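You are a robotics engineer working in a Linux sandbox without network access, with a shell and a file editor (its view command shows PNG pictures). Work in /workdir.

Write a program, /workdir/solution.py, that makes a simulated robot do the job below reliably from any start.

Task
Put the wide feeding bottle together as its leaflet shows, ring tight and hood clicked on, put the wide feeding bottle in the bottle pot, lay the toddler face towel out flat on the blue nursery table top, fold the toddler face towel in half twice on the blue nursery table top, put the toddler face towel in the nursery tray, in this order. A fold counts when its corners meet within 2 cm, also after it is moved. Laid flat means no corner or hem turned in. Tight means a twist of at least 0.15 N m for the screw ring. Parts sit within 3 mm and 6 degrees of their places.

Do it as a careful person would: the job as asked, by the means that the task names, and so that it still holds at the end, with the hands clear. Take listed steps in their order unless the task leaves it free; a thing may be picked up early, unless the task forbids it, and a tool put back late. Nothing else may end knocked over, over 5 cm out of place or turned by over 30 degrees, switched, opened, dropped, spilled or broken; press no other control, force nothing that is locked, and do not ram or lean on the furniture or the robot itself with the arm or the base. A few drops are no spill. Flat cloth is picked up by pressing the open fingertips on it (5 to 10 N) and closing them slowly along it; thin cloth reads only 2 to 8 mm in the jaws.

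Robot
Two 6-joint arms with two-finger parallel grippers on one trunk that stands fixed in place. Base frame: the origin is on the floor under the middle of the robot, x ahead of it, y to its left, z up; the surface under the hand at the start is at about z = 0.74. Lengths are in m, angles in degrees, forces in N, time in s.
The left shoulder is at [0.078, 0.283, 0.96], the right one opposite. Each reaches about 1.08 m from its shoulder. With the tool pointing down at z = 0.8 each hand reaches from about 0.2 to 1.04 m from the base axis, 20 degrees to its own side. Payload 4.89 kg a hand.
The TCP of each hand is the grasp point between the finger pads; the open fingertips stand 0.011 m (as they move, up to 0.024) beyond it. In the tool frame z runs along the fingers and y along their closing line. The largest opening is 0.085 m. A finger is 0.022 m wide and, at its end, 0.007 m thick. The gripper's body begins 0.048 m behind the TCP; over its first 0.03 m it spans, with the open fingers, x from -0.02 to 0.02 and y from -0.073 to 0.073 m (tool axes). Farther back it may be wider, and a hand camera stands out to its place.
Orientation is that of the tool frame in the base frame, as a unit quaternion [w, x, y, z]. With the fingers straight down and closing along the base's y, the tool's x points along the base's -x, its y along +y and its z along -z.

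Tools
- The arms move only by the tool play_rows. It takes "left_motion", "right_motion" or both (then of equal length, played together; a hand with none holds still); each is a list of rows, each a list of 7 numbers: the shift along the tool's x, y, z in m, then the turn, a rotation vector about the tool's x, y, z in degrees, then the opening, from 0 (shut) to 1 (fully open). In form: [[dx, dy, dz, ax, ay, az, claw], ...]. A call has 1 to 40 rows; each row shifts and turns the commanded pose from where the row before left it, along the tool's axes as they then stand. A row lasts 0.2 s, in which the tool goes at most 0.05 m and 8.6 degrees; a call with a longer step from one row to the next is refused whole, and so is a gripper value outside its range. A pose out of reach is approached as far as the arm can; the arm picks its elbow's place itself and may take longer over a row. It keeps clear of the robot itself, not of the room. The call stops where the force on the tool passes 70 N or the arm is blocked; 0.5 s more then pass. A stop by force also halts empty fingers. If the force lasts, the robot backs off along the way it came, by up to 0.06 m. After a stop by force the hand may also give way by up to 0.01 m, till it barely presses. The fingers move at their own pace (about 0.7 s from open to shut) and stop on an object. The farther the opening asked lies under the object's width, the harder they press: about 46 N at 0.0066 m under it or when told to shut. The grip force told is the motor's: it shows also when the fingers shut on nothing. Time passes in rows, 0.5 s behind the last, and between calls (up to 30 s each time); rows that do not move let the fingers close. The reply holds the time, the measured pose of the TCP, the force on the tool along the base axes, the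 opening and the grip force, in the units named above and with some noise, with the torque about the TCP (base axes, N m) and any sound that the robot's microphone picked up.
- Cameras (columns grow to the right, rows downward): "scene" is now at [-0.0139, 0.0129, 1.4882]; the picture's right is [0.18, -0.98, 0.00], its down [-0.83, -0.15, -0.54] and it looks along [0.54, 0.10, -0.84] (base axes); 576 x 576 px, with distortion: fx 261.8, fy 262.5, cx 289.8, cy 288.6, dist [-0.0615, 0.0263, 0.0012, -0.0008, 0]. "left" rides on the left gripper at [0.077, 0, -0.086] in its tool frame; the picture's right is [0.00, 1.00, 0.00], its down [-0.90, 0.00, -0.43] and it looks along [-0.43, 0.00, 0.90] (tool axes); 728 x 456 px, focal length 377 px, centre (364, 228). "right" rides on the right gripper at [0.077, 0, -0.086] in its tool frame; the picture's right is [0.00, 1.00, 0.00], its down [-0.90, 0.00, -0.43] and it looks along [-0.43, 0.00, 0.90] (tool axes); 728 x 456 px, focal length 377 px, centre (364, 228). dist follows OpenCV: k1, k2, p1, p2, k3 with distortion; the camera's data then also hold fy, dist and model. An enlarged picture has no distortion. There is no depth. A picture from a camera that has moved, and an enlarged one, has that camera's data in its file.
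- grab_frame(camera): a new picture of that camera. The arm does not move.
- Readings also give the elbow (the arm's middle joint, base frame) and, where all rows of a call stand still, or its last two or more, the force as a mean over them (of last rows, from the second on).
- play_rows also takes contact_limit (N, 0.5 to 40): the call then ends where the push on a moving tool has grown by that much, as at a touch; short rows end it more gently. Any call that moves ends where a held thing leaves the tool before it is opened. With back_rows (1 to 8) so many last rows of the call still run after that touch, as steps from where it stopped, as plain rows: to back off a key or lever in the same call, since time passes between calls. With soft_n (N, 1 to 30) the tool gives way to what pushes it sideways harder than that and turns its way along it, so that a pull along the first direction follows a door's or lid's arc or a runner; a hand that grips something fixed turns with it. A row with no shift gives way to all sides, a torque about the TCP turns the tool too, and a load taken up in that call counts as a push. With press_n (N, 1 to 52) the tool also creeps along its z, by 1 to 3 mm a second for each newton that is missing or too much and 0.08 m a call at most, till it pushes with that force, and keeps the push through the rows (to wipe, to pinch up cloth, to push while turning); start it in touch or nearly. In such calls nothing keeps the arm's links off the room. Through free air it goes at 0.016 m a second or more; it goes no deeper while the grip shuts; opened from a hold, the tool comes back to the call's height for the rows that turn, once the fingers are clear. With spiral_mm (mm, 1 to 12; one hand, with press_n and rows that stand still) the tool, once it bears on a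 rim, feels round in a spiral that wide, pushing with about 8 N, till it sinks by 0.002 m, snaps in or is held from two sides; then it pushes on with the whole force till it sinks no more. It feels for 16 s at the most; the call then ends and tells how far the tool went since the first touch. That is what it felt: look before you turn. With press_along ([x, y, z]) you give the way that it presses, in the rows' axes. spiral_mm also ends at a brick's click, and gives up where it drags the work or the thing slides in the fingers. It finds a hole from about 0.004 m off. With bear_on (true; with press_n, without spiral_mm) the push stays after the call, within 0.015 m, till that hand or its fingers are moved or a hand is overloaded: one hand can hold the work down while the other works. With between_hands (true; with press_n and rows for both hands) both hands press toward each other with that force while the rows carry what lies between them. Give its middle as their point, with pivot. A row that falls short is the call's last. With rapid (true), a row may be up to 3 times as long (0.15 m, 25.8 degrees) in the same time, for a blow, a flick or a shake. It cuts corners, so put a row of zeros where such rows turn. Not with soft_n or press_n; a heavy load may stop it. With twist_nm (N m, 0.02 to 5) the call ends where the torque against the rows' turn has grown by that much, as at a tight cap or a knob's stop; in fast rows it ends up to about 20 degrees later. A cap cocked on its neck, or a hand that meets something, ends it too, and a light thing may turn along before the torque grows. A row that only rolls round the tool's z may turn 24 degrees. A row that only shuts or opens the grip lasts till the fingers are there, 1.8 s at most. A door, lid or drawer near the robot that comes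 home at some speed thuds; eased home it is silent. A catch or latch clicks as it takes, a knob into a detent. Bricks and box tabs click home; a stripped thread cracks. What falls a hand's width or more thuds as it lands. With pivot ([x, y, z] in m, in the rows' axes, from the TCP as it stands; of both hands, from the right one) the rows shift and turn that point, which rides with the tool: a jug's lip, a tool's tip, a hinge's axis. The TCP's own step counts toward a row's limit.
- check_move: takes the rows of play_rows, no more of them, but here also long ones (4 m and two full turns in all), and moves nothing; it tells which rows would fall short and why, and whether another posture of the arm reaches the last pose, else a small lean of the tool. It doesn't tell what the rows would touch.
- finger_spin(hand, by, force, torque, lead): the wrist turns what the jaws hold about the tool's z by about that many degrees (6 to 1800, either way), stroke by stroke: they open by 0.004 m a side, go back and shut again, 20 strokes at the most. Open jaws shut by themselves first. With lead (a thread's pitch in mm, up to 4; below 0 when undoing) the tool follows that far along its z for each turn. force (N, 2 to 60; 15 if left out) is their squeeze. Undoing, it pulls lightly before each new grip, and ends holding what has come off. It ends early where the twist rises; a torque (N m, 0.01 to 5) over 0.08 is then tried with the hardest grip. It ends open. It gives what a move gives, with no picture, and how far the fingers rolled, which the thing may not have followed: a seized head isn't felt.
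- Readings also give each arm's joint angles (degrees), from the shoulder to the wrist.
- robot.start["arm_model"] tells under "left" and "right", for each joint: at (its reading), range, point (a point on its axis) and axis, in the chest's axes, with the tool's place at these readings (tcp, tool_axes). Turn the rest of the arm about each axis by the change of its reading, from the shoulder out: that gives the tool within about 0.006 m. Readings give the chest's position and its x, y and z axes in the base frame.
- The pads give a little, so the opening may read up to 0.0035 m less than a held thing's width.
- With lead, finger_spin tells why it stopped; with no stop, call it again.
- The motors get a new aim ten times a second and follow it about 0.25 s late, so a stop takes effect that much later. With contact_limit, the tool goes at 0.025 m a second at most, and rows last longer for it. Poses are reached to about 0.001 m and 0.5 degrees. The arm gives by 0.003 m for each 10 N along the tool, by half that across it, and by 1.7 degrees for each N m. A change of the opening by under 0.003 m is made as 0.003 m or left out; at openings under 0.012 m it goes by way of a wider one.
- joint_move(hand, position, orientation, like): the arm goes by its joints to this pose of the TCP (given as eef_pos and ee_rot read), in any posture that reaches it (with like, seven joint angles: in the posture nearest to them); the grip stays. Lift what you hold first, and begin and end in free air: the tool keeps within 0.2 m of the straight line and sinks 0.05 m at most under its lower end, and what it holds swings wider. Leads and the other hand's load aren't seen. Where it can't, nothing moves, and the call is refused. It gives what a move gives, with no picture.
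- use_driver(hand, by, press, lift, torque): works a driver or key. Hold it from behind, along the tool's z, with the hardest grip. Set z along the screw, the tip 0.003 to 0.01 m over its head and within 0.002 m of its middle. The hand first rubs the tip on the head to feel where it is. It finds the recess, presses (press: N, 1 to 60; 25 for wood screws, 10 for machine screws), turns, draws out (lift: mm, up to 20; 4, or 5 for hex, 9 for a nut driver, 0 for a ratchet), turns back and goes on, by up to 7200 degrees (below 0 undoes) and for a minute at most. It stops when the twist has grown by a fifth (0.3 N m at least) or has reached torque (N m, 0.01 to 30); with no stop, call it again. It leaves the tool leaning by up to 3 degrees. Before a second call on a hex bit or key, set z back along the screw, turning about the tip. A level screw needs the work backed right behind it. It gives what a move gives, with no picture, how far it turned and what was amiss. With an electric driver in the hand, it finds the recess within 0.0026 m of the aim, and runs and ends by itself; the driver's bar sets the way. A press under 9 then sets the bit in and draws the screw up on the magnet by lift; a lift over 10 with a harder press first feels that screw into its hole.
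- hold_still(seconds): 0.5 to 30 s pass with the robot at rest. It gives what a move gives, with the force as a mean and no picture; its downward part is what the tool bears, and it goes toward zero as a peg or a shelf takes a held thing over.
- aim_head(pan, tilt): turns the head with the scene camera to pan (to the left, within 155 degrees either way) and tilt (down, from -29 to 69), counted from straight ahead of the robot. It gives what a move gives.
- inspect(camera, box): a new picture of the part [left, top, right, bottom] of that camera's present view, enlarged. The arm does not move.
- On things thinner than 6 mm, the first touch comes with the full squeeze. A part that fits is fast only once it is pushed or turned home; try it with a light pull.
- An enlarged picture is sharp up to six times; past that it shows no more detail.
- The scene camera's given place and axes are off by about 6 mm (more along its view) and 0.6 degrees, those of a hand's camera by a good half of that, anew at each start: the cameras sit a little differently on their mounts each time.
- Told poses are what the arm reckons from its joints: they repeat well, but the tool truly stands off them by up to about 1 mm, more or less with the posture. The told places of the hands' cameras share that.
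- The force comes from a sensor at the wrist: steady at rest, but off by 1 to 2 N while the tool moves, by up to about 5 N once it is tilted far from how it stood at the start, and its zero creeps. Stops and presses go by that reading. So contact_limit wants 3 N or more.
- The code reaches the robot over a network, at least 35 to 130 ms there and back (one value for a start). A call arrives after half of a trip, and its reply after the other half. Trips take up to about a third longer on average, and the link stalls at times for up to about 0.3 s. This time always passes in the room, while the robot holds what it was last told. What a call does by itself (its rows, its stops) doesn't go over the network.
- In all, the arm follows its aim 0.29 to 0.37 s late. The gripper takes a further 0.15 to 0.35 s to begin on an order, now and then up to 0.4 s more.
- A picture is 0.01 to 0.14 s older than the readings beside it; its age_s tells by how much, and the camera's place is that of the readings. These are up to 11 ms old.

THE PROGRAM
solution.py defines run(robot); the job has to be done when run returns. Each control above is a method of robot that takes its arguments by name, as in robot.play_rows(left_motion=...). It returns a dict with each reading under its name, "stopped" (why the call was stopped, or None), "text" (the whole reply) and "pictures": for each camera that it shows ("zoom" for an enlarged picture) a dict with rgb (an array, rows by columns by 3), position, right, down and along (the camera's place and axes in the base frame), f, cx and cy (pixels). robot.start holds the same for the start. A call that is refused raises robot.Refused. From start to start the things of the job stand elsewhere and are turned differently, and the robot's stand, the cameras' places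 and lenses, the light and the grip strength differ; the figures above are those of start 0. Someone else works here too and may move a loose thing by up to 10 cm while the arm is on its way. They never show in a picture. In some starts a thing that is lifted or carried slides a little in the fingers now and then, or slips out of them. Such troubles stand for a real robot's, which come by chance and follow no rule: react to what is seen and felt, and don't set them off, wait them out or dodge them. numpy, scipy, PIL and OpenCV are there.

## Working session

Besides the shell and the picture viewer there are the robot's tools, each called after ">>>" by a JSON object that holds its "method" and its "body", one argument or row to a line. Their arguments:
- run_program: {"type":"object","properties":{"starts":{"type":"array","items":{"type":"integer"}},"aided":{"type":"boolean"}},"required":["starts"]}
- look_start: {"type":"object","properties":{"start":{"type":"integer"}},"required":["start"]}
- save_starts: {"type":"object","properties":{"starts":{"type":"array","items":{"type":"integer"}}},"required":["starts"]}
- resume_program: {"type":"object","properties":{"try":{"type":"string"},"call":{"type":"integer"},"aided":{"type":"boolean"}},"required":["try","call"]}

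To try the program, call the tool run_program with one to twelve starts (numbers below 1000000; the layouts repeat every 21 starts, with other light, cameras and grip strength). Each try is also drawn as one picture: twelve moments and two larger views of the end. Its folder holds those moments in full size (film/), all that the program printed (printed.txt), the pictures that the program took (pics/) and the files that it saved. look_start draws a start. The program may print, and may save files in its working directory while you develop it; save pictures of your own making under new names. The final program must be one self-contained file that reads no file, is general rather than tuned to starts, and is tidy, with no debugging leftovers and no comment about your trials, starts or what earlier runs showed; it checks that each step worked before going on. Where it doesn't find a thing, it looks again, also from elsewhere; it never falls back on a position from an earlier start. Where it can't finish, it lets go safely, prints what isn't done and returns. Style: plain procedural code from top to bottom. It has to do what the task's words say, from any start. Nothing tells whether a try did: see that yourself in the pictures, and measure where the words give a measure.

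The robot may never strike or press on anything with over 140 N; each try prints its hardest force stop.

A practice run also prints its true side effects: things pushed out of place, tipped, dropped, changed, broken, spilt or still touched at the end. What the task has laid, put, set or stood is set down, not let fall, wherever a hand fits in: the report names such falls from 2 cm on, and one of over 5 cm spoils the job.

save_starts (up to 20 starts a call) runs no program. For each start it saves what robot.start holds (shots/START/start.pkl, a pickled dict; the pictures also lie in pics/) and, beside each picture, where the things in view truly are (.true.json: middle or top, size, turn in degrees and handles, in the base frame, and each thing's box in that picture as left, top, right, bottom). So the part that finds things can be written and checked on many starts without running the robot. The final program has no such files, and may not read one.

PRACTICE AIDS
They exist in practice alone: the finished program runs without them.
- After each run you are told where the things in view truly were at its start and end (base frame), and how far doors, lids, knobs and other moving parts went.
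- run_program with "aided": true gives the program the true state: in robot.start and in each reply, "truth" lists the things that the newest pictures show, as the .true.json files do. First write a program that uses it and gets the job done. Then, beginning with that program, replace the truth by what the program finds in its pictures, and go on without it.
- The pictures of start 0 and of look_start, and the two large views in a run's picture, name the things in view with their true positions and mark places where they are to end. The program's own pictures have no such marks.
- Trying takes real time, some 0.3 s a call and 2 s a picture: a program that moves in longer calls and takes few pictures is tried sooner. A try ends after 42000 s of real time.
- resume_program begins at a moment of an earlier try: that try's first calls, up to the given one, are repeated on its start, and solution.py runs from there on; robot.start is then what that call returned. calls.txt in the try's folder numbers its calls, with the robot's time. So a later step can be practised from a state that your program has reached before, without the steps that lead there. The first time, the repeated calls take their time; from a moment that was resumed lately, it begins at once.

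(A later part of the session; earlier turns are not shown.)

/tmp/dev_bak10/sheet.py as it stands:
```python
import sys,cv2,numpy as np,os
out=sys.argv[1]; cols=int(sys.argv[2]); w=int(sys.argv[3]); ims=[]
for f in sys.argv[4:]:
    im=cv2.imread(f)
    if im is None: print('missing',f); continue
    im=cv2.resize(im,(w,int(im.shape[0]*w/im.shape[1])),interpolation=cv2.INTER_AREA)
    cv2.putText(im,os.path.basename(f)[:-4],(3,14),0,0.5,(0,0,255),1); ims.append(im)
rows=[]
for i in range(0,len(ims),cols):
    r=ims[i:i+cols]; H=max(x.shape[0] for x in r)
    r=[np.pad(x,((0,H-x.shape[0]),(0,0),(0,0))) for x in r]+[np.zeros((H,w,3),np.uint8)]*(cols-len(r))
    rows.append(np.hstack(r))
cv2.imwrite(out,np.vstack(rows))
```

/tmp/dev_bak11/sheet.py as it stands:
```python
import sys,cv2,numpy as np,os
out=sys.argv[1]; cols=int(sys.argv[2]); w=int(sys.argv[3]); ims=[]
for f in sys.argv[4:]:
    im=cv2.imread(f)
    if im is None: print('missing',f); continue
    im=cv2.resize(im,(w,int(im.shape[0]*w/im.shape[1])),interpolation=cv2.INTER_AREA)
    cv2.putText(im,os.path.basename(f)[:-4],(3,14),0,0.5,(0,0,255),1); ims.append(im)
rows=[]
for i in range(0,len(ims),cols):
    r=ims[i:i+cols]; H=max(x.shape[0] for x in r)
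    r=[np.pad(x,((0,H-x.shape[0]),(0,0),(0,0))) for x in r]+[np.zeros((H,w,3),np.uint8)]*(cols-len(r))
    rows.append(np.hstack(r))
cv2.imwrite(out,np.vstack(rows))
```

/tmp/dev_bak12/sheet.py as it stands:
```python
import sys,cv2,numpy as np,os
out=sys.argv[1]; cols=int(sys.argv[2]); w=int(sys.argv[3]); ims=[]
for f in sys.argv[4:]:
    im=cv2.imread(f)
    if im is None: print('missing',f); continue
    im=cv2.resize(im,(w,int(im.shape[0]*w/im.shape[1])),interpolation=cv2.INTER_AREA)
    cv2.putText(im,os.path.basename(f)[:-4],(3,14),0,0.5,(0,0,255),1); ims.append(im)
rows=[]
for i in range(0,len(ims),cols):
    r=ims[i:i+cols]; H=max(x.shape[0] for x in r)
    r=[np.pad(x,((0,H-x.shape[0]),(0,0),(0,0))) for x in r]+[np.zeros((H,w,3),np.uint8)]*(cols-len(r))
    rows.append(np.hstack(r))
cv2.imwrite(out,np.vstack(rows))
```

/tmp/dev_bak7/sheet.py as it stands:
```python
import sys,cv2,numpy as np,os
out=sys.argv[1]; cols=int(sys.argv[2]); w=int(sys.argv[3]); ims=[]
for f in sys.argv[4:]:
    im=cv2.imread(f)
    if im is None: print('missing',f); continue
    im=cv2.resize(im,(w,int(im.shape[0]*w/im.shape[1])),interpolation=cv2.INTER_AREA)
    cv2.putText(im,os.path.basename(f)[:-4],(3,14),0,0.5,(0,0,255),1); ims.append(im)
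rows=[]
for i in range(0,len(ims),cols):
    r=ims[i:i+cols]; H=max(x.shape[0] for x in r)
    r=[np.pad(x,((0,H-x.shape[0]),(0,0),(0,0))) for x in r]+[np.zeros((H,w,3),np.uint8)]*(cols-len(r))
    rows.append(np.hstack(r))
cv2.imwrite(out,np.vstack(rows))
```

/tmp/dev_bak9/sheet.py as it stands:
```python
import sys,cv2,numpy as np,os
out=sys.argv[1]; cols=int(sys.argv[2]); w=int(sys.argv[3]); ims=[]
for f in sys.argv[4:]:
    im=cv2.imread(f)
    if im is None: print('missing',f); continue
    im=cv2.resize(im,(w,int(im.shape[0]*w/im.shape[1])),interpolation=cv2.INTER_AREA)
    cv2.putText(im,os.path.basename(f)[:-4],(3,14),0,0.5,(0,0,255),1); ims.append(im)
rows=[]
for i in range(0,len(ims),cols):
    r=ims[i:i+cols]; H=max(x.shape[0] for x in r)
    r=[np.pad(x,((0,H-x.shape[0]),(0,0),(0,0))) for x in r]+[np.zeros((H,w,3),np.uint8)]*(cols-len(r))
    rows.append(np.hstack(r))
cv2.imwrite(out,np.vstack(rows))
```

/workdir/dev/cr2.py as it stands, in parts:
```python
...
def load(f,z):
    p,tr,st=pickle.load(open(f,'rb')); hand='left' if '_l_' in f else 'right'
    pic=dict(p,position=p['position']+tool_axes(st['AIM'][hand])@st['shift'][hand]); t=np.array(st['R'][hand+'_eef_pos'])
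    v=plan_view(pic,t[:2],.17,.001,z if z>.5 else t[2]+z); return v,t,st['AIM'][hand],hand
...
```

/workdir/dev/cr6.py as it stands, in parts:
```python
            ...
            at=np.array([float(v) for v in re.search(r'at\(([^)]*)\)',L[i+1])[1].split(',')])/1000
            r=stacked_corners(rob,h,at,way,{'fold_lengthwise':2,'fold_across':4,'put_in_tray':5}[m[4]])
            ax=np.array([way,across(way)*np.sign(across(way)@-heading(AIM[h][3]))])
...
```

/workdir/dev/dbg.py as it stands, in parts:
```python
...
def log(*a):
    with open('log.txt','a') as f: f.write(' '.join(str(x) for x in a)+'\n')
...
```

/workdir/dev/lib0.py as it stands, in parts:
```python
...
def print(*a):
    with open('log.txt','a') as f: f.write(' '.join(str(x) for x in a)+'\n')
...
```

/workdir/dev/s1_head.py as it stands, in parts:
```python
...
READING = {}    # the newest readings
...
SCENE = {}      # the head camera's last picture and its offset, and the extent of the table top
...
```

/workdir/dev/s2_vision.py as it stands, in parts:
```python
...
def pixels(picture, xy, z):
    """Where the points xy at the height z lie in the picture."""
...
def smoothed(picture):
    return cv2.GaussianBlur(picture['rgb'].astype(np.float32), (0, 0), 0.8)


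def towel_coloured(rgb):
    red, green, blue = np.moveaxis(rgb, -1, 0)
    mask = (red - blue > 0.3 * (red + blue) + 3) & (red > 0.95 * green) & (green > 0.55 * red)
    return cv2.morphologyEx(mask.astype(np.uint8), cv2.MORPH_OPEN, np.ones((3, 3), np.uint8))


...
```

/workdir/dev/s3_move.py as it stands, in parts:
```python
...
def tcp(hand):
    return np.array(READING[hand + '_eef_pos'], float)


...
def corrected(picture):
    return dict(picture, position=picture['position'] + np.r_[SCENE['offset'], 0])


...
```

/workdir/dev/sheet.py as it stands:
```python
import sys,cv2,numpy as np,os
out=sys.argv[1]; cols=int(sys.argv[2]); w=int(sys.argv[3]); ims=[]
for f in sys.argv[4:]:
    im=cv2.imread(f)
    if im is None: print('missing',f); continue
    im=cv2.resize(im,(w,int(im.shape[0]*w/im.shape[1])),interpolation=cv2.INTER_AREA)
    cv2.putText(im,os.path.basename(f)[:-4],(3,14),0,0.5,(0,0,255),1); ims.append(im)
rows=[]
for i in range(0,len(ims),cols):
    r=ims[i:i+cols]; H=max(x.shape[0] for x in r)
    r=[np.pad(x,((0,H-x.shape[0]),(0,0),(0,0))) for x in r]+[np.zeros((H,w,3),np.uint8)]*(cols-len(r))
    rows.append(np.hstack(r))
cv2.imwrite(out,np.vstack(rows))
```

```bash
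cd /workdir && A=runs/028_start15; B=runs/028_start19; python3 dev/sheet.py /tmp/a.png 8 230 $A/{354,363,367,372}_*.jpg $A/{450,460,464,469}_*.jpg $B/{217,226,230,235}_*.jpg $B/{271,280,284,289}_*.jpg $B/{325,335,339,344}_*.jpg $A/{225,235,239,244}_*.jpg  $A/{181,191,195}_*.jpg $A/{407,416,420}_*.jpg; grep -E "PIC (354|363|367|371|450|460|464|468)_" $A/log.txt | cut -c1-200;  grep -E "PIC (217|226|230|234|271|280|284|288)_" $B/log.txt | cut -c1-200
```

```text
#354 PIC 354_s_take_long_hem_spread_towel towel (631,317,832) (480,158,743) (631,-126,797) (530,45,747) open 0.4
#363 PIC 363_s_pinch_pinch_corners towel (631,317,832) (506,121,743) (672,-88,743) (578,52,797) open 0.45
#367 PIC 367_s_draw_taut_lay_flat towel (563,256,1183) (548,21,1075) (548,-121,979) (564,-54,1188) open 0.14
#371 PIC 371_s_look_at_towel_spread_towel towel (683,235,745) (576,16,756) (489,-119,765) (711,-73,743) open 0.45
#450 PIC 450_s_take_long_hem_spread_towel towel (466,130,743) (631,302,800) (556,7,749) (635,-143,789) open 0.42
#460 PIC 460_s_pinch_pinch_corners towel (501,147,757) (682,260,759) (542,0,765) (633,-143,788) open 0.51
#464 PIC 464_s_draw_taut_lay_flat towel (564,249,1146) (597,204,928) (581,55,1055) (545,-87,1141) open 0.18
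#468 PIC 468_s_look_at_towel_spread_towel towel (668,253,760) (482,205,744) (605,73,743) (645,-75,743) open 0.56
#217 PIC 217_s_take_long_hem_spread_towel towel (538,251,743) (682,395,828) (566,122,743) (643,-50,796) open 0.34
#226 PIC 226_s_pinch_pinch_corners towel (535,265,743) (682,395,827) (609,101,743) (670,4,744) open 0.4
#230 PIC 230_s_draw_taut_lay_flat towel (621,256,961) (595,357,1177) (596,36,1122) (592,-4,1059) open 0.18
#234 PIC 234_s_look_at_towel_spread_towel towel (529,257,743) (740,334,770) (636,32,763) (605,-22,743) open 0.66
#271 PIC 271_s_take_long_hem_spread_towel towel (581,244,747) (681,398,810) (507,141,743) (643,-49,814) open 0.39
#280 PIC 280_s_pinch_pinch_corners towel (619,247,786) (670,345,744) (544,173,743) (643,-49,814) open 0.39
#284 PIC 284_s_draw_taut_lay_flat towel (598,334,1179) (567,347,977) (606,253,1067) (596,9,1164) open 0.18
#288 PIC 288_s_look_at_towel_spread_towel towel (779,329,743) (557,369,777) (615,258,766) (684,34,744) open 0.45
```

View /tmp/a.png

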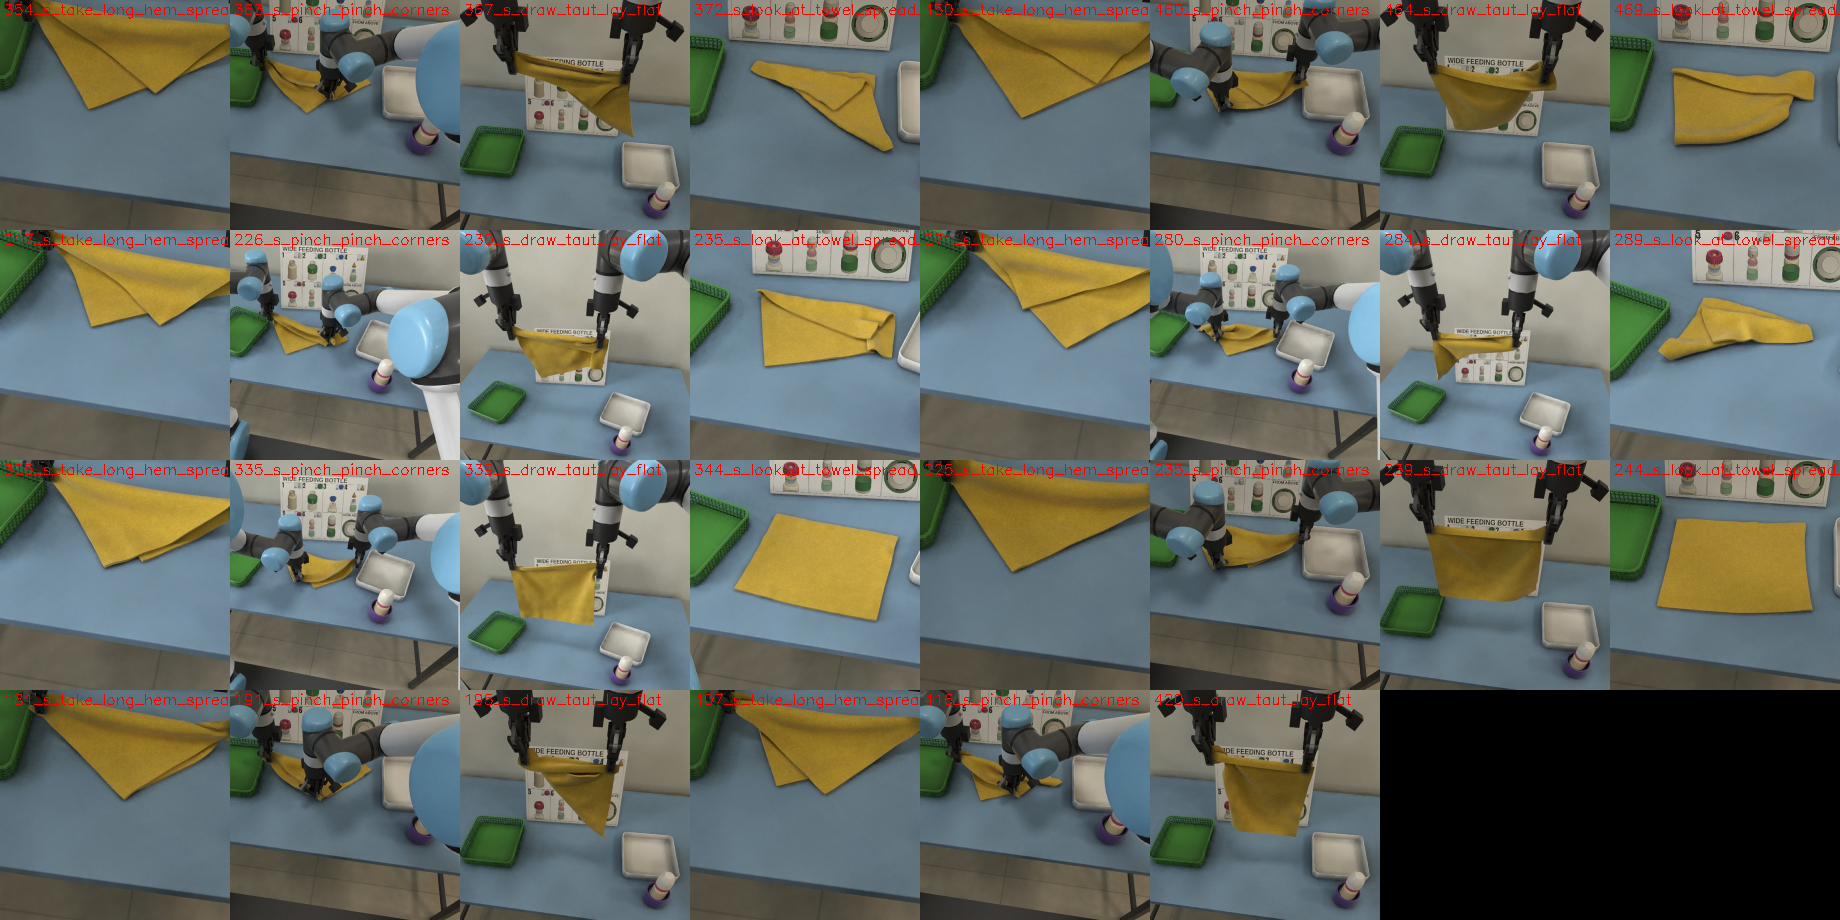

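```bash
cd /workdir && A=runs/028_start17; grep -n -E " 5[0-7][0-9]s |PIC.*towel \(" $A/log.txt | awk -F: '$1>330' | sed -n '1,60p' | cut -c1-190 | grep -E "take_lowest|change_hands|take_diag|towel \(" | head -30; ls $A/*.jpg | grep -E "take_lowest_tip" | sed 's/.*\///' | tr '\n' ' ' | cut -c1-1500
```

```text
347:#265 PIC 265_s_let_go_lay_folded towel (541,-446,747) (539,-443,755) (551,-455,759) (540,-439,767) open 0.23
376:#285 523s take_diagonal:1303<spread_towel<do_towel L(450,519.6,1058.7) o85.1 F(-0.5,-0.2,0.1)  
377:#286 527s take_diagonal:1305<spread_towel<do_towel R(582.1,-72.1,1431) o14.1 F(0.4,-0.1,-3)  
378:#287 530s look:1265<take_lowest_tip<take_lowest_tip L(476.2,63.4,1119.8) o85.1 F(0.2,3.8,-0.4)  
379:#288 PIC 288_l_take_lowest_tip_take_lowest_tip towel (582,-77,1312) (595,-91,1323) (599,-96,1336) (593,-117,1358) open 0.13
381:#289 532s look:1265<take_lowest_tip<take_lowest_tip L(416.2,-25.5,1365.3) o85.1 F(2.2,2.3,0.2)  
383:#291 534s look:1265<take_lowest_tip<take_lowest_tip L(438.4,23.1,1365.5) o85.1 F(1.2,2.2,-0.1)  
385:#293 535s look:1265<take_lowest_tip<take_lowest_tip L(476.3,64.4,1365.6) o85.1 F(0.4,2.9,-0.3)  
388:#295 542s take_lowest_tip:1277<take_lowest_tip<take_diagonal L(592.1,-62,1332.4) o7.6 F(-0.4,3.7,-0.2)  
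389:#296 543s change_hands:1290<take_diagonal<spread_towel L(581.5,47.7,1372.3) o8.4 F(1.8,-22.4,-14.7) R(577.4,-47.4,1386.5) o13.1 F(1.1,25.1,9.8)  
390:#297 547s change_hands:1294<take_diagonal<spread_towel R(575.1,-40.4,1393.3) o85.1 F(2,0.4,-5.1)  
391:#298 548s change_hands:1295<take_diagonal<spread_towel L(580.6,69.7,1429.5) o7.6 F(0.4,1.4,-0.3)  
393:#299 550s look:1265<take_lowest_tip<take_lowest_tip R(493.5,-25.3,1115.9) o85.1 F(1.6,0.4,-3.8)  
394:#300 PIC 300_r_take_lowest_tip_take_lowest_tip towel (571,78,1413) (601,55,1404) (521,68,1304) (501,56,1330) open 0.14
396:#301 552s look:1265<take_lowest_tip<take_lowest_tip R(486.6,119,1302.1) o85.1 F(1.6,-2.4,-5.1)  
397:#302 PIC 302_r_take_lowest_tip_take_lowest_tip towel (571,78,1413) (601,55,1404) (517,56,1301) (499,49,1329) open 0.14
398:#303 554s look:1265<take_lowest_tip<take_lowest_tip R(509.2,71.6,1309.9) o85.1 F(1.4,-1.1,-5.5)  
399:#304 PIC 304_r_take_lowest_tip_take_lowest_tip towel (572,77,1413) (602,55,1404) (543,24,1303) (528,16,1334) open 0.14
400:#305 555s look:1265<take_lowest_tip<take_lowest_tip R(547.3,30.3,1311) o85.1 F(1.9,0,-4.9)  
401:#306 PIC 306_r_take_lowest_tip_take_lowest_tip towel (572,77,1413) (602,55,1404) (529,49,1298) (516,45,1322) open 0.13
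403:#307 559s take_lowest_tip:1277<take_lowest_tip<take_diagonal R(664,74.9,1234.2) o0.0 F(2,-0.4,-5)  
404:#308 562s take_lowest_tip:1282<take_lowest_tip<take_diagonal R(594.8,-12.6,1277.6) o85.1 F(2.3,-0.4,-5.1)  
405:#309 PIC 309_s_take_lowest_tip_take_diagonal towel (571,77,1413) (601,54,1404) (521,61,1305) (509,58,1328) open 0.15
406:#310 563s look:1265<take_lowest_tip<take_lowest_tip R(494.1,-24.9,1115.3) o85.1 F(2.2,0.3,-4.4)  
407:#311 PIC 311_r_take_lowest_tip_take_lowest_tip towel (571,78,1413) (601,55,1404) (518,49,1300) (506,56,1329) open 0.14
409:#312 565s look:1265<take_lowest_tip<take_lowest_tip R(487.1,119.3,1302.1) o85.1 F(1.1,-3.2,-5.6)  
410:#313 PIC 313_r_take_lowest_tip_take_lowest_tip towel (571,78,1413) (601,55,1404) (519,47,1299) (503,51,1329) open 0.15
411:#314 567s look:1265<take_lowest_tip<take_lowest_tip R(509.1,71.4,1309.1) o85.1 F(1.9,-0.4,-4.7)  
412:#315 PIC 315_r_take_lowest_tip_take_lowest_tip towel (571,78,1413) (601,55,1404) (544,19,1300) (530,21,1332) open 0.14
413:#316 568s look:1265<take_lowest_tip<take_lowest_tip R(547.7,30.2,1310.6) o85.1 F(2.1,0.2,-5.1)  
161_r_take_lowest_tip_take_lowest_tip.jpg 163_r_take_lowest_tip_take_lowest_tip.jpg 165_r_take_lowest_tip_take_lowest_tip.jpg 167_r_take_lowest_tip_take_lowest_tip.jpg 173_l_take_lowest_tip_take_lowest_tip.jpg 175_l_take_lowest_tip_take_lowest_tip.jpg 177_l_take_lowest_tip_take_lowest_tip.jpg 179_l_take_lowest_tip_take_lowest_tip.jpg 288_l_take_lowest_tip_take_lowest_tip.jpg 290_l_take_lowest_tip_take_lowest_tip.jpg 292_l_take_lowest_tip_take_lowest_tip.jpg 294_l_take_lowest_tip_take_lowest_tip.jpg 300_r_take_lowest_tip_take_lowest_tip.jpg 302_r_take_lowest_tip_take_lowest_tip.jpg 304_r_take_lowest_tip_take_lowest_tip.jpg 306_r_take_lowest_tip_take_lowest_tip.jpg 309_s_take_lowest_tip_take_diagonal.jpg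 311_r_take_lowest_tip_take_lowest_tip.jpg 313_r_take_lowest_tip_take_lowest_tip.jpg 315_r_take_lowest_tip_take_lowest_tip.jpg 317_r_take_lowest_tip_take_lowest_tip.jpg 320_s_take_lowest_tip_take_diagonal.jpg 322_r_take_lowest_tip_take_lowest_tip.jpg 324_r_take_lowest_tip_take_lowest_tip.jpg 326_r_take_lowest_tip_take_lowest_tip.jpg 328_r_take_lowest_tip_take_lowest_tip.jpg 331_s_take_lowest_tip_take_diagonal.jpg 333_r_take_lowest_tip_take_lowest_tip.jpg 335_r_take_lowest_tip_take_lowest_tip.jpg 337_r_take_lowest_tip_take_lowest_tip.jpg 339_r_take_lowest_tip_take_lowest_tip.jpg 342_s_take_lowest_tip_take_diagonal.jpg 344_r_take_lowest_tip_take_lowest_tip.jpg 346_r_take_lowest_tip_take_lowest_tip.jpg 348_r_take_lowest_tip_take_lowest_tip.jpg 350_r_take_lowest_tip_take_lowest_tip.
```

```bash
cd /workdir && cat > dev/hg.py <<'EOF'
"""silhouette of the towel hanging by a hem vs. the area of the lay that followed"""
import sys,pickle,glob,re,numpy as np,cv2
src=''.join(open('/workdir/dev/'+f).read() for f in('s1_head.py','s2_vision.py','s3_move.py','s5a_cloth.py','s5b_towel.py','s5c_fold.py')); exec(src)
for d in sys.argv[1:]:
    L=open(d+'/log.txt').read().split('\n')
    for i,l in enumerate(L):
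        m=re.match(r'#\d+ PIC (\d+_s_draw_taut_lay_flat)',l)
        if not m: continue
        p,tr,st=pickle.load(open(f'{d}/{m[1]}.pkl','rb')); READING.update(st['R']); SCENE['offset']=st['offset']
        nxt=[x for x in L[i:i+16] if 'look_at_towel area' in x]
        mask=towel_coloured(smoothed(p)); out=[]
        for dz in(0.08,0.14,0.18,0.21,0.23):
            line=np.linspace(tcp('left'),tcp('right'),21)[2:-2]
            c,r=pixels(corrected(p),line[:,:2],line[:,2:]-dz).round().astype(int).T.clip(0,575); out.append(mask[r,c].mean())
        c=[np.array(q['own_corners']) for q in tr or [] if 'own_corners' in q][0]
        print(d[5:],m[1][:3],'taut %.3f'%np.linalg.norm(tcp('left')-tcp('right')),np.round(out,2),(1000*(1.17-np.sort(c[:,2]))).round(),nxt[0][18:32] if nxt else '')
EOF
python3 dev/hg.py runs/02[5678]_*
```

```text
025_start3 076 taut 0.308 [1.   1.   1.   1.   0.76] [246. 205.  36.  12.] area 0.0778 (4
025_start3 100 taut 0.305 [1.   1.   1.   1.   0.94] [254. 243.  22.  21.] area 0.0923 (3
025_start7 100 taut 0.303 [1.   1.   1.   0.88 0.47] [241. 197.  18.  10.] area 0.0882 (4
026_start0 103 taut 0.312 [1.   0.88 0.76 0.59 0.47] [258. 145.  38.  24.] area 0.0614 (4
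026_start14 115 taut 0.234 [1. 1. 1. 1. 1.] [241. 222.  22.  17.] 
026_start20 090 taut 0.292 [1. 1. 1. 1. 1.] [239. 224.  14.  -1.] area 0.0874 (4
026_start7 102 taut 0.312 [1.   1.   1.   1.   0.41] [246. 185.  23.  13.] area 0.0888 (4
026_start9 079 taut 0.299 [1.   1.   1.   0.71 0.29] [245. 176.  19.  18.] area 0.0785 (4
027_start1 081 taut 0.280 [1. 1. 1. 1. 1.] [242. 225.  20.   3.] area 0.0868 (4
027_start1 204 taut 0.305 [0.65 0.06 0.   0.   0.  ] [176. 134.  22.  18.] area 0.0474 (5
027_start10 090 taut 0.285 [1.   1.   1.   0.82 0.41] [245. 175.  22. -17.] area 0.0853 (4
027_start10 109 taut 0.305 [1. 1. 1. 1. 1.] [263. 249.  17.  14.] area 0.0936 (4
027_start16 078 taut 0.299 [1. 1. 1. 1. 1.] [242. 233.  21.  -1.] area 0.0894 (3
027_start2 079 taut 0.254 [1. 1. 1. 1. 1.] [243. 216.  18.   6.] 
027_start2 159 taut 0.253 [1.   1.   1.   1.   0.94] [245. 207.  16.   7.] 
027_start5 093 taut 0.293 [1. 1. 1. 1. 1.] [250. 243.  22.   9.] area 0.0902 (4
027_start5 215 taut 0.304 [1. 1. 1. 1. 1.] [244. 223.  17.  -8.] area 0.0917 (4
028_start12 263 taut 0.292 [1. 1. 1. 1. 1.] [239. 234.  10.  -3.] area 0.0895 (3
028_start12 284 taut 0.308 [1.   1.   1.   1.   0.88] [245. 241.  19.  19.] area 0.0904 (3
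028_start14 206 taut 0.306 [1.   1.   1.   1.   0.76] [243. 205.  26.   8.] area 0.0869 (5
028_start14 225 taut 0.306 [1.   1.   1.   1.   0.94] [258. 245.  22.  20.] area 0.0916 (4
028_start14 471 taut 0.299 [1.   1.   1.   1.   0.88] [239. 210.  25.   5.] area 0.0773 (5
028_start14 490 taut 0.304 [1. 1. 1. 1. 1.] [258. 252.  22.  12.] area 0.0918 (4
028_start15 195 taut 0.224 [0.71 0.47 0.29 0.18 0.06] [275.  28.  25.  22.] 
028_start15 239 taut 0.311 [1.   1.   1.   1.   0.88] [245. 211.  22.   3.] area 0.0887 (4
028_start15 367 taut 0.293 [0.41 0.12 0.   0.   0.  ] [191.  95. -13. -18.] area 0.0377 (5
028_start15 420 taut 0.251 [0.94 0.94 0.88 0.88 0.88] [254. 183.  24.  -8.] 
028_start15 464 taut 0.291 [0.94 0.82 0.59 0.06 0.  ] [242. 115.  29.  24.] area 0.0517 (6
028_start17 198 taut 0.296 [1.   0.94 1.   0.59 0.  ] [244. 193.  19.  -8.] area 0.0867 (4
028_start19 230 taut 0.319 [0.94 0.53 0.12 0.   0.  ] [209. 111.  48.  -7.] area 0.0588 (6
028_start19 284 taut 0.289 [0.35 0.06 0.   0.   0.  ] [193. 103.   6.  -9.] area 0.0367 (5
028_start19 339 taut 0.313 [1. 1. 1. 1. 1.] [243. 226.   6. -15.] area 0.0861 (4
028_start8 220 taut 0.313 [1.   1.   1.   1.   0.59] [244. 204.  23.  10.] area 0.0856 (4
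```

```bash
cd /workdir && f(){ grep -B6 "PIC $2_s_draw_taut" runs/$1/log.txt | grep -E "draw_taut|lay_flat" | cut -c1-210; }; f 026_start14 115; f 027_start2 079; f 027_start2 159; f 028_start15 420; f 028_start15 195; f 027_start1 081; f 028_start15 239; python3 dev/sheet.py /tmp/a.png 5 330 runs/026_start14/115*.jpg runs/027_start2/{079,159}*.jpg runs/028_start15/420*.jpg runs/027_start1/081*.jpg
```

```text
#112 207s lay_flat:1375<spread_towel<experiment L(594,133.7,1089.3) o8.0 F(0,-0.4,-1.1) R(636.6,-51.7,1089) o2.7 F(-0.1,-0.5,-0.5)  
#113 209s draw_taut:1332<draw_taut<lay_flat L(603.6,189.1,1169) o8.0 F(0,-0.5,-0.3) R(603.9,-1.2,1169.5) o2.7 F(-0.2,-0.4,0.5)  
#114 211s draw_taut:1334<draw_taut<lay_flat L(604.4,210.5,1169) o4.2 F(-0.2,-0.2,-0.1) T(2,-1,0) R(604.2,-23.2,1169.4) o2.7 F(-0.3,-0.1,-1) T(0,-6,5) {'contact_limit': 3} row 8 (right hand): touch
    draw_taut 0.234
#115 PIC 115_s_draw_taut_lay_flat towel (655,26,948) (604,-51,1153) (604,225,1148) (523,226,929) open 0.19
#76 156s lay_flat:1375<spread_towel<experiment L(525.9,80.4,1090.3) o5.3 F(0.4,0.1,-0.4) R(566.2,-135.7,1089.4) o4.4 F(0.7,0.1,-0.2)  
#77 158s draw_taut:1331<draw_taut<lay_flat L(535,121.7,1170.2) o5.3 F(0.4,-0.1,-0.1) R(533.7,-98.1,1170.3) o4.4 F(-0.4,0,0.1)  
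#78 160s draw_taut:1333<draw_taut<lay_flat L(535.6,139.5,1170) o5.3 F(-0.2,-1.3,0.6) T(-4,-2,10) R(534.4,-114.8,1170.1) o4.4 F(0,1.7,0.6) T(1,-2,12) {'contact_limit': 3} row 7 (right hand): touch
    draw_taut 0.254
#79 PIC 079_s_draw_taut_lay_flat towel (553,-144,954) (533,-134,1164) (534,154,1152) (518,160,927) open 0.15
#156 306s lay_flat:1375<spread_towel<experiment L(540.7,87.2,1089.3) o5.3 F(0.5,0.7,-1.1) R(567.6,-133.9,1089) o4.4 F(0.1,-0.2,-0.2)  
#157 307s draw_taut:1331<draw_taut<lay_flat L(534,123.8,1169.5) o5.3 F(0.5,0.5,-0.3) R(535.7,-98.2,1169.6) o4.4 F(0.4,0.2,-0.4)  
#158 309s draw_taut:1333<draw_taut<lay_flat L(533.5,139,1168.8) o5.3 F(0.2,-0.7,-0.9) T(-18,6,11) R(535.5,-114.3,1169.9) o4.4 F(-0.2,2,-0.6) T(3,-3,6) {'contact_limit': 3} row 6 (right hand): touch
    draw_taut 0.253
#159 PIC 159_s_draw_taut_lay_flat towel (605,-95,963) (534,-134,1163) (532,157,1154) (534,155,925) open 0.13
#417 777s lay_flat:1379<spread_towel<do_towel L(594.7,234.4,1089.8) o5.0 F(0.4,0.4,-0.2) R(557.2,31.2,1090.6) o4.3 F(-1,0.1,-0.3)  
#418 779s draw_taut:1335<draw_taut<lay_flat L(562.6,195.3,1169.6) o5.0 F(-0.1,0.1,-0.1) R(562.6,-11.8,1170.5) o4.3 F(-0.9,0.7,-0.4)  
#419 782s draw_taut:1337<draw_taut<lay_flat L(563,217.5,1170.2) o5.0 F(-0.1,-1.9,-0.2) T(-1,-1,-4) R(562.2,-33.3,1170.2) o4.3 F(-0.5,2.9,-0.2) T(-8,-8,-9) {'contact_limit': 3} row 8 (right hand): touch
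    draw_taut 0.251
#420 PIC 420_s_draw_taut_lay_flat towel (563,236,1178) (653,196,987) (558,-44,916) (561,-51,1146) open 0.1
#192 385s lay_flat:1379<spread_towel<do_towel L(595,231.1,1089.9) o3.3 F(0,0,-0.8) R(548,45.1,1089.7) o5.6 F(-0.3,0.8,0.3)  
#193 387s draw_taut:1335<draw_taut<lay_flat L(563.2,188.1,1169.9) o3.3 F(0.1,0,0.1) R(562.6,-2.9,1170.7) o5.3 F(-0.4,1,0)  
#194 389s draw_taut:1337<draw_taut<lay_flat L(563.6,204.6,1169.6) o3.6 F(-0.2,-2,0.7) T(-7,1,-1) R(562.3,-19.3,1170.9) o5.3 F(-0.9,2.6,-0.3) T(-3,-10,-9) {'contact_limit': 3} row 7 (left hand): touch
    draw_taut 0.224
#195 PIC 195_s_draw_taut_lay_flat towel (563,-32,1142) (579,-44,895) (560,-41,1148) (566,225,1145) open 0.13
#78 165s lay_flat:1375<spread_towel<experiment L(595.8,167.2,1089.9) o6.4 F(0.8,0.1,-0.6) R(623.8,-58.9,1089.1) o2.9 F(-0.1,-0.2,-0.2)  
#79 167s draw_taut:1331<draw_taut<lay_flat L(589.4,205.8,1169.3) o6.4 F(0.7,0.1,-0.4) R(591.4,-21.5,1169.3) o2.9 F(-1.2,0.5,-0.4)  
#80 169s draw_taut:1333<draw_taut<lay_flat L(589.9,231.7,1169.4) o6.4 F(0.9,-2.2,-0.2) T(-4,9,7) R(591.2,-48,1169.1) o2.9 F(-0.4,1.8,-0.2) T(2,-5,1) {'contact_limit': 3} row 9 (right hand): touch
    draw_taut 0.280
#81 PIC 081_s_draw_taut_lay_flat towel (637,-33,945) (592,-64,1167) (588,248,1150) (588,240,928) open 0.13
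#236 466s lay_flat:1379<spread_towel<do_towel L(543.2,191.7,1090) o6.3 F(0.2,0.1,0) R(596.9,-79.9,1090) o2.6 F(-0.1,0.6,-0.4)  
#237 469s draw_taut:1335<draw_taut<lay_flat L(564.6,228.4,1170) o6.3 F(-0.2,-0.3,0.4) R(563.7,-47,1170.4) o2.6 F(-0.1,0.2,0.1)  
#238 471s draw_taut:1337<draw_taut<lay_flat L(565.4,246.2,1170.1) o6.3 F(0.1,-0.9,0.4) T(-1,1,8) R(564.2,-64.6,1170.2) o2.6 F(-0.4,1.9,-0.6) T(-12,-8,-1) {'contact_limit': 3} row 7 (right hand): touch
    draw_taut 0.311
#239 PIC 239_s_draw_taut_lay_flat towel (601,-67,959) (564,-72,1167) (563,261,1148) (561,256,925) open 0.14
```

View /tmp/a.png

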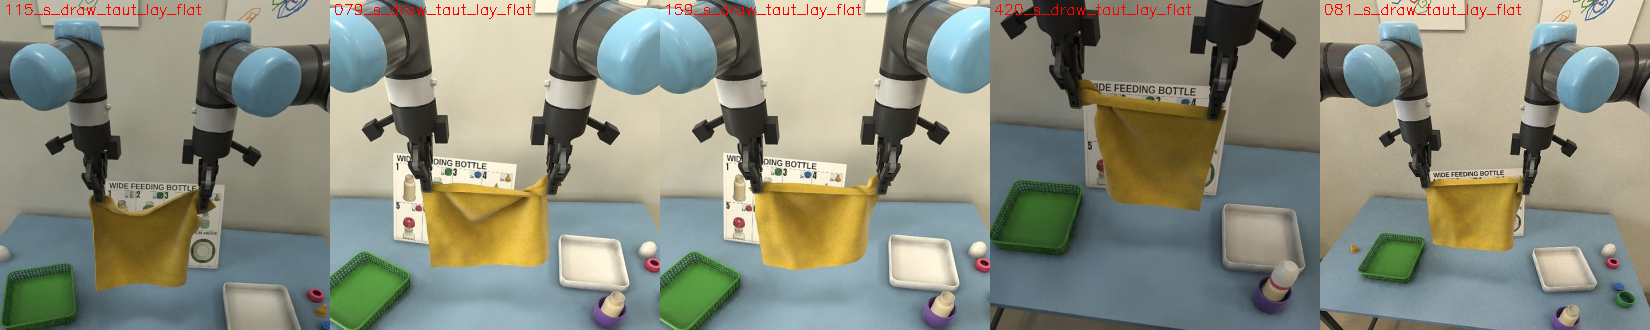

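```bash
cd /workdir && python3 dev/cr6.py runs/028_start1[4579] runs/035_start15 2>&1 | grep -v " [AB] front" | cut -c1-200;  python3 dev/cr6.py runs/028_start1[4579] | grep " B front"; python3 dev/sheet.py /tmp/a.png 4 460 runs/028_start1[4579]/*stacked_corners_fold_across.jpg runs/028_start1[457]/*stacked_corners_put_in_tray.jpg
```

```text
Traceback (most recent call last):
  File "/workdir/dev/cr6.py", line 12, in <module>
    p,tr,st=pickle.load(open(f'{d}/{m[1]}.pkl','rb')); rob.p=p; h={'l':'left','r':'right'}[m[2]]
                        ~~~~^^^^^^^^^^^^^^^^^^^^^^^^
FileNotFoundError: [Errno 2] No such file or directory: 'runs/028_start14/256_l_stacked_corners__genexpr.pkl'Traceback (most recent call last):
  File "/workdir/dev/cr6.py", line 12, in <module>
    p,tr,st=pickle.load(open(f'{d}/{m[1]}.pkl','rb')); rob.p=p; h={'l':'left','r':'right'}[m[2]]
                        ~~~~^^^^^^^^^^^^^^^^^^^^^^^^
FileNotFoundError: [Errno 2] No such file or directory: 'runs/028_start14/256_l_stacked_corners__genexpr.pkl'
```

View /tmp/a.png

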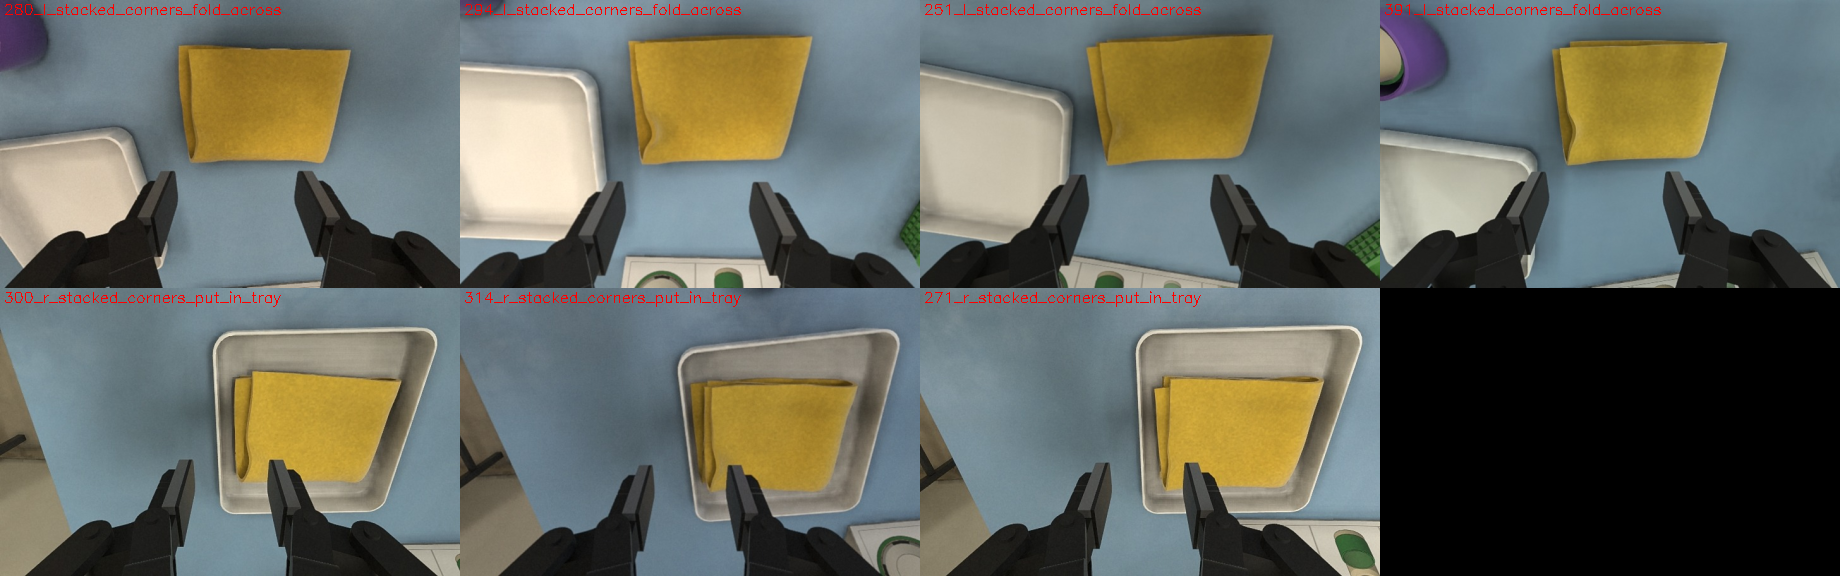

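```bash
cd /workdir && sed -i "s/stacked_corners)_(\\\\w+))/stacked_corners)_([\\\\w<>]+))/; s/{'fold_lengthwise':2,/{'_<genexpr>':2,'<genexpr>':2,'fold_lengthwise':2,/" dev/cr6.py && grep -n "re.match" dev/cr6.py; python3 dev/cr6.py runs/028_start1[4579] 2>&1 | grep -v " A front" | cut -c1-200
```

```text
10:        m=re.match(r'#\d+ PIC (\d+_([lr])_(resting_corner|fold_gauge|layer_ends|stacked_corners)_([\w<>]+))',l)
Traceback (most recent call last):
  File "/workdir/dev/cr6.py", line 21, in <module>
    r=stacked_corners(rob,h,at,way,{'_<genexpr>':2,'<genexpr>':2,'fold_lengthwise':2,'fold_across':4,'put_in_tray':5}[m[4]])
                                   ~~~~~~~~~~~~~~~~~~~~~~~~~~~~~~~~~~~~~~~~~~~~~~~~~~~~~~~~~~~~~~~~~~~~~~~~~~~~~~~~~~^^^^^^
KeyError: '_genexpr>'
```

```bash
cd /workdir && sed -i "s/{'_<genexpr>':2,'<genexpr>':2,'fold_lengthwise':2,'fold_across':4,'put_in_tray':5}\[m\[4\]\]/{'fold_across':4,'put_in_tray':5}.get(m[4],2)/" dev/cr6.py; python3 dev/cr6.py runs/028_start1[4579] 2>&1 | grep -v " A front" | cut -c1-200
```

```text
028_start14 256_l _genexpr> [[3, -14], [3, -17], [-5, 1]] spread 20 TRUE [[1, -15], [-6, 2]] 18
028_start14 257_r _genexpr> [[-3, 8], [1, 0], [-4, 8]] spread 9 TRUE [[-3, 8], [2, -2]] 11
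028_start14 271_l B front 83 back 117 d 200
028_start14 273_l B front 65 back 120 d 185
028_start14 275_l B front 59 back 126 d 185
028_start14 280_l fold_across [[-14, 3], [-5, 4], [-8, 6]] spread 9 TRUE [[-14, 2], [-4, 5], [-3, -6], [-13, 0]] 13
028_start14 300_r put_in_tray [[-25, -1], [-5, -13], [-25, -1]] spread 23 TRUE [[-23, -1], [-7, -10], [-8, -12], [-12, -9]] 19
028_start14 527_l _genexpr> [[-46, -17], [-4, -1], [-5, 1]] spread 45 TRUE [[-86, -17], [-5, 1]] 83
028_start14 528_r _genexpr> [[-30, -10], [-3, 3], [-3, 3]] spread 30 TRUE [[-33, 0], [-2, 1]] 31
028_start15 270_l _genexpr> [[-7, -15], [-12, -1], [-13, 0]] spread 16 TRUE [[-9, -16], [-13, -2]] 14
028_start15 271_r _genexpr> [[-7, 15], [-3, 1], [-13, 15]] spread 17 TRUE [[-8, 15], [-1, 2]] 15
028_start15 285_l B front 85 back 121 d 206
028_start15 287_l B front 66 back 124 d 189
028_start15 289_l B front 59 back 129 d 189
028_start15 294_l fold_across [[-7, -1], [-3, 1], [-3, 1]] spread 4 TRUE [[-9, -2], [-1, 0], [-3, -6], [-16, 2]] 15
028_start15 314_r put_in_tray [[-22, -15], [1, -12], [0, -11]] spread 23 TRUE [[-21, -15], [-14, -16], [-18, -12], [1, -16]] 22
028_start17 229_l _genexpr> [[-1, -11], [-2, 1], [-3, 2]] spread 13 TRUE [[-3, -10], [0, 0]] 11
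028_start17 230_r _genexpr> [[-5, 9], [-4, 4], [-7, 9]] spread 6 TRUE [[-7, 10], [-3, 0]] 10
028_start17 244_l B front 81 back 118 d 199
028_start17 246_l B front 61 back 126 d 187
028_start17 251_l fold_across [[-12, -1], [2, -7], [-8, -1]] spread 15 TRUE [[-11, -3], [5, -7], [-5, -3], [-14, 0]] 21
028_start17 271_r put_in_tray [[-23, -7], [-5, -18], [-14, -5]] spread 21 TRUE [[-22, -8], [-5, -20], [-16, -7], [-14, -9]] 20
028_start19 367_l _genexpr> [[-10, -19], [-7, -1], [-7, -1]] spread 18 TRUE [[-10, -16], [-7, 0]] 16
028_start19 368_r _genexpr> [[-9, 10], [-1, -1], [-11, 11]] spread 16 TRUE [[-11, 14], [-1, 0]] 17
028_start19 382_l B front 89 back 117 d 206
028_start19 384_l B front 68 back 121 d 189
028_start19 386_l B front 57 back 131 d 188
028_start19 391_l fold_across [[-10, -5], [-3, -7], [-5, -5]] spread 7 TRUE [[-11, -5], [-2, -7], [-5, -6], [-19, 1]] 19
```

```bash
cd /workdir && grep -l "" runs/0{13,20,24,25,26,27,28}_*/log.txt | wc -l; grep -E "left the|leaves|slip|lose:" runs/0{09,13,20,24,25,26,27,28}_*/log.txt | sed 's/runs\///; s/\/log.txt//' | cut -c1-230 | head -30; echo; grep -E "(bottle|sleeve|vent|teat|ring|hood)\([-0-9.]+,[-0-9.]+,[-0-9.]+,([3-9][0-9]|1[0-9][0-9])(\.[0-9])?\)" runs/0{09,13,20,24,25,26,27,28}_*/log.txt | awk -F: '!s[$1]++' | sed 's/runs\///; s/\/log.txt//' | cut -c1-230
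```

```text
39
009_start13:#41 72s park:337<survey<search R(424.5,105.1,864.7) o61.2 F(0.1,-0.2,-0.2)  row 3 (right hand): the held thing left the tool
009_start9:#57 94s close_on:550<fetch<centre_bottle R(705.3,-351.5,854.4) o41.6 F(0.6,0.5,2)  row 1 (right hand): the held thing left the tool
013_start0:#190 389s pinch:1003<grip_corners<spread_towel L(387.2,258,781.3) o5.2 F(0.3,-0.1,0.1) R(526.6,84.8,777.9) o0.0 F(0.9,0.8,0.2)  row 3 (right hand): the held thing left the tool
013_start0:#215 452s pinch:1003<grip_corners<spread_towel L(616.2,335.4,780) o6.8 F(-0.1,-0.2,0.5) R(675.7,55.9,778.8) o0.0 F(0.8,0.3,0.1)  row 3 (right hand): the held thing left the tool
013_start13:#275 551s pinch:1003<grip_corners<spread_towel L(345.1,299.3,781) o0.0 F(0.6,-0.6,-0.4) R(344.5,9.2,779.7) o0.0 F(-0.9,0.1,-0.6)  row 3 (right hand): the held thing left the tool
013_start3:#207 395s pinch:1003<pull_from_heap<spread_towel L(519.5,37.4,779.8) o0.0 F(0,0.7,0.6)  row 3 (left hand): the held thing left the tool
013_start9:#174 355s lift_and_lay:1048<spread_towel<do_towel L(577.6,276.2,1099.8) o3.2 F(-0.4,0.2,-0.5) R(594.1,21.2,1099.9) o0.0 F(0.6,0.6,-0.8)  row 15 (right hand): the held thing left the tool
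020_start16:#28 47s close_on:601<fetch<bring_over_bottle R(628.4,15.5,764.2) o29.1 F(0.8,-0.4,0)  row 7 (right hand): the held thing left the tool
020_start16:#30 52s lose:538<carry<bring_over_bottle R(510.7,-225.6,881.2) o60.5 F(0.1,-0.1,-0.5)  
020_start3:#89 149s carry:554<bring_over_bottle<start_ring R(527.2,154.3,924.6) o10.0 F(0.4,0.3,-0.4)  row 11 (right hand): the held thing left the tool heard: thud
020_start3:#90 150s lose:538<carry<bring_over_bottle R(526.9,154.6,924.6) o59.6 F(0.5,0.1,-0.1)  
025_start13:#17 52s carry:570<set_down<clear_parts L(523.3,240.6,934.2) o0.0 F(0.1,0.5,0.2)  row 7 (left hand): the held thing left the tool
025_start13:#18 54s lose:554<carry<set_down L(523.3,240.4,934.2) o60.5 F(0.2,0.2,0.2)  

009_start13:#37 PIC 037_r_seen_on_bottle_mount_sleeve bottle(430,293,795,8) sleeve(379,240,756,180)
009_start6:#103 PIC 103_r_glance_close_on bottle(634,148,768,90) sleeve(637,178,769,90)
020_start14:#30 PIC 030_r_bring_over_bottle_mount_sleeve bottle(460,-150,798,30) sleeve(464,-120,855,4)
020_start8:#112 PIC 112_s_look_at_towel_spread_towel vent(655,-140,750,0) teat(703,31,760,0) hood(512,-144,765,91) towel (368,-117,762) (549,-156,743) (741,76,750) (678,-126,743) open 0.47
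025_start13:#20 PIC 020_s_search_close_on bottle(615,371,766,92)
```

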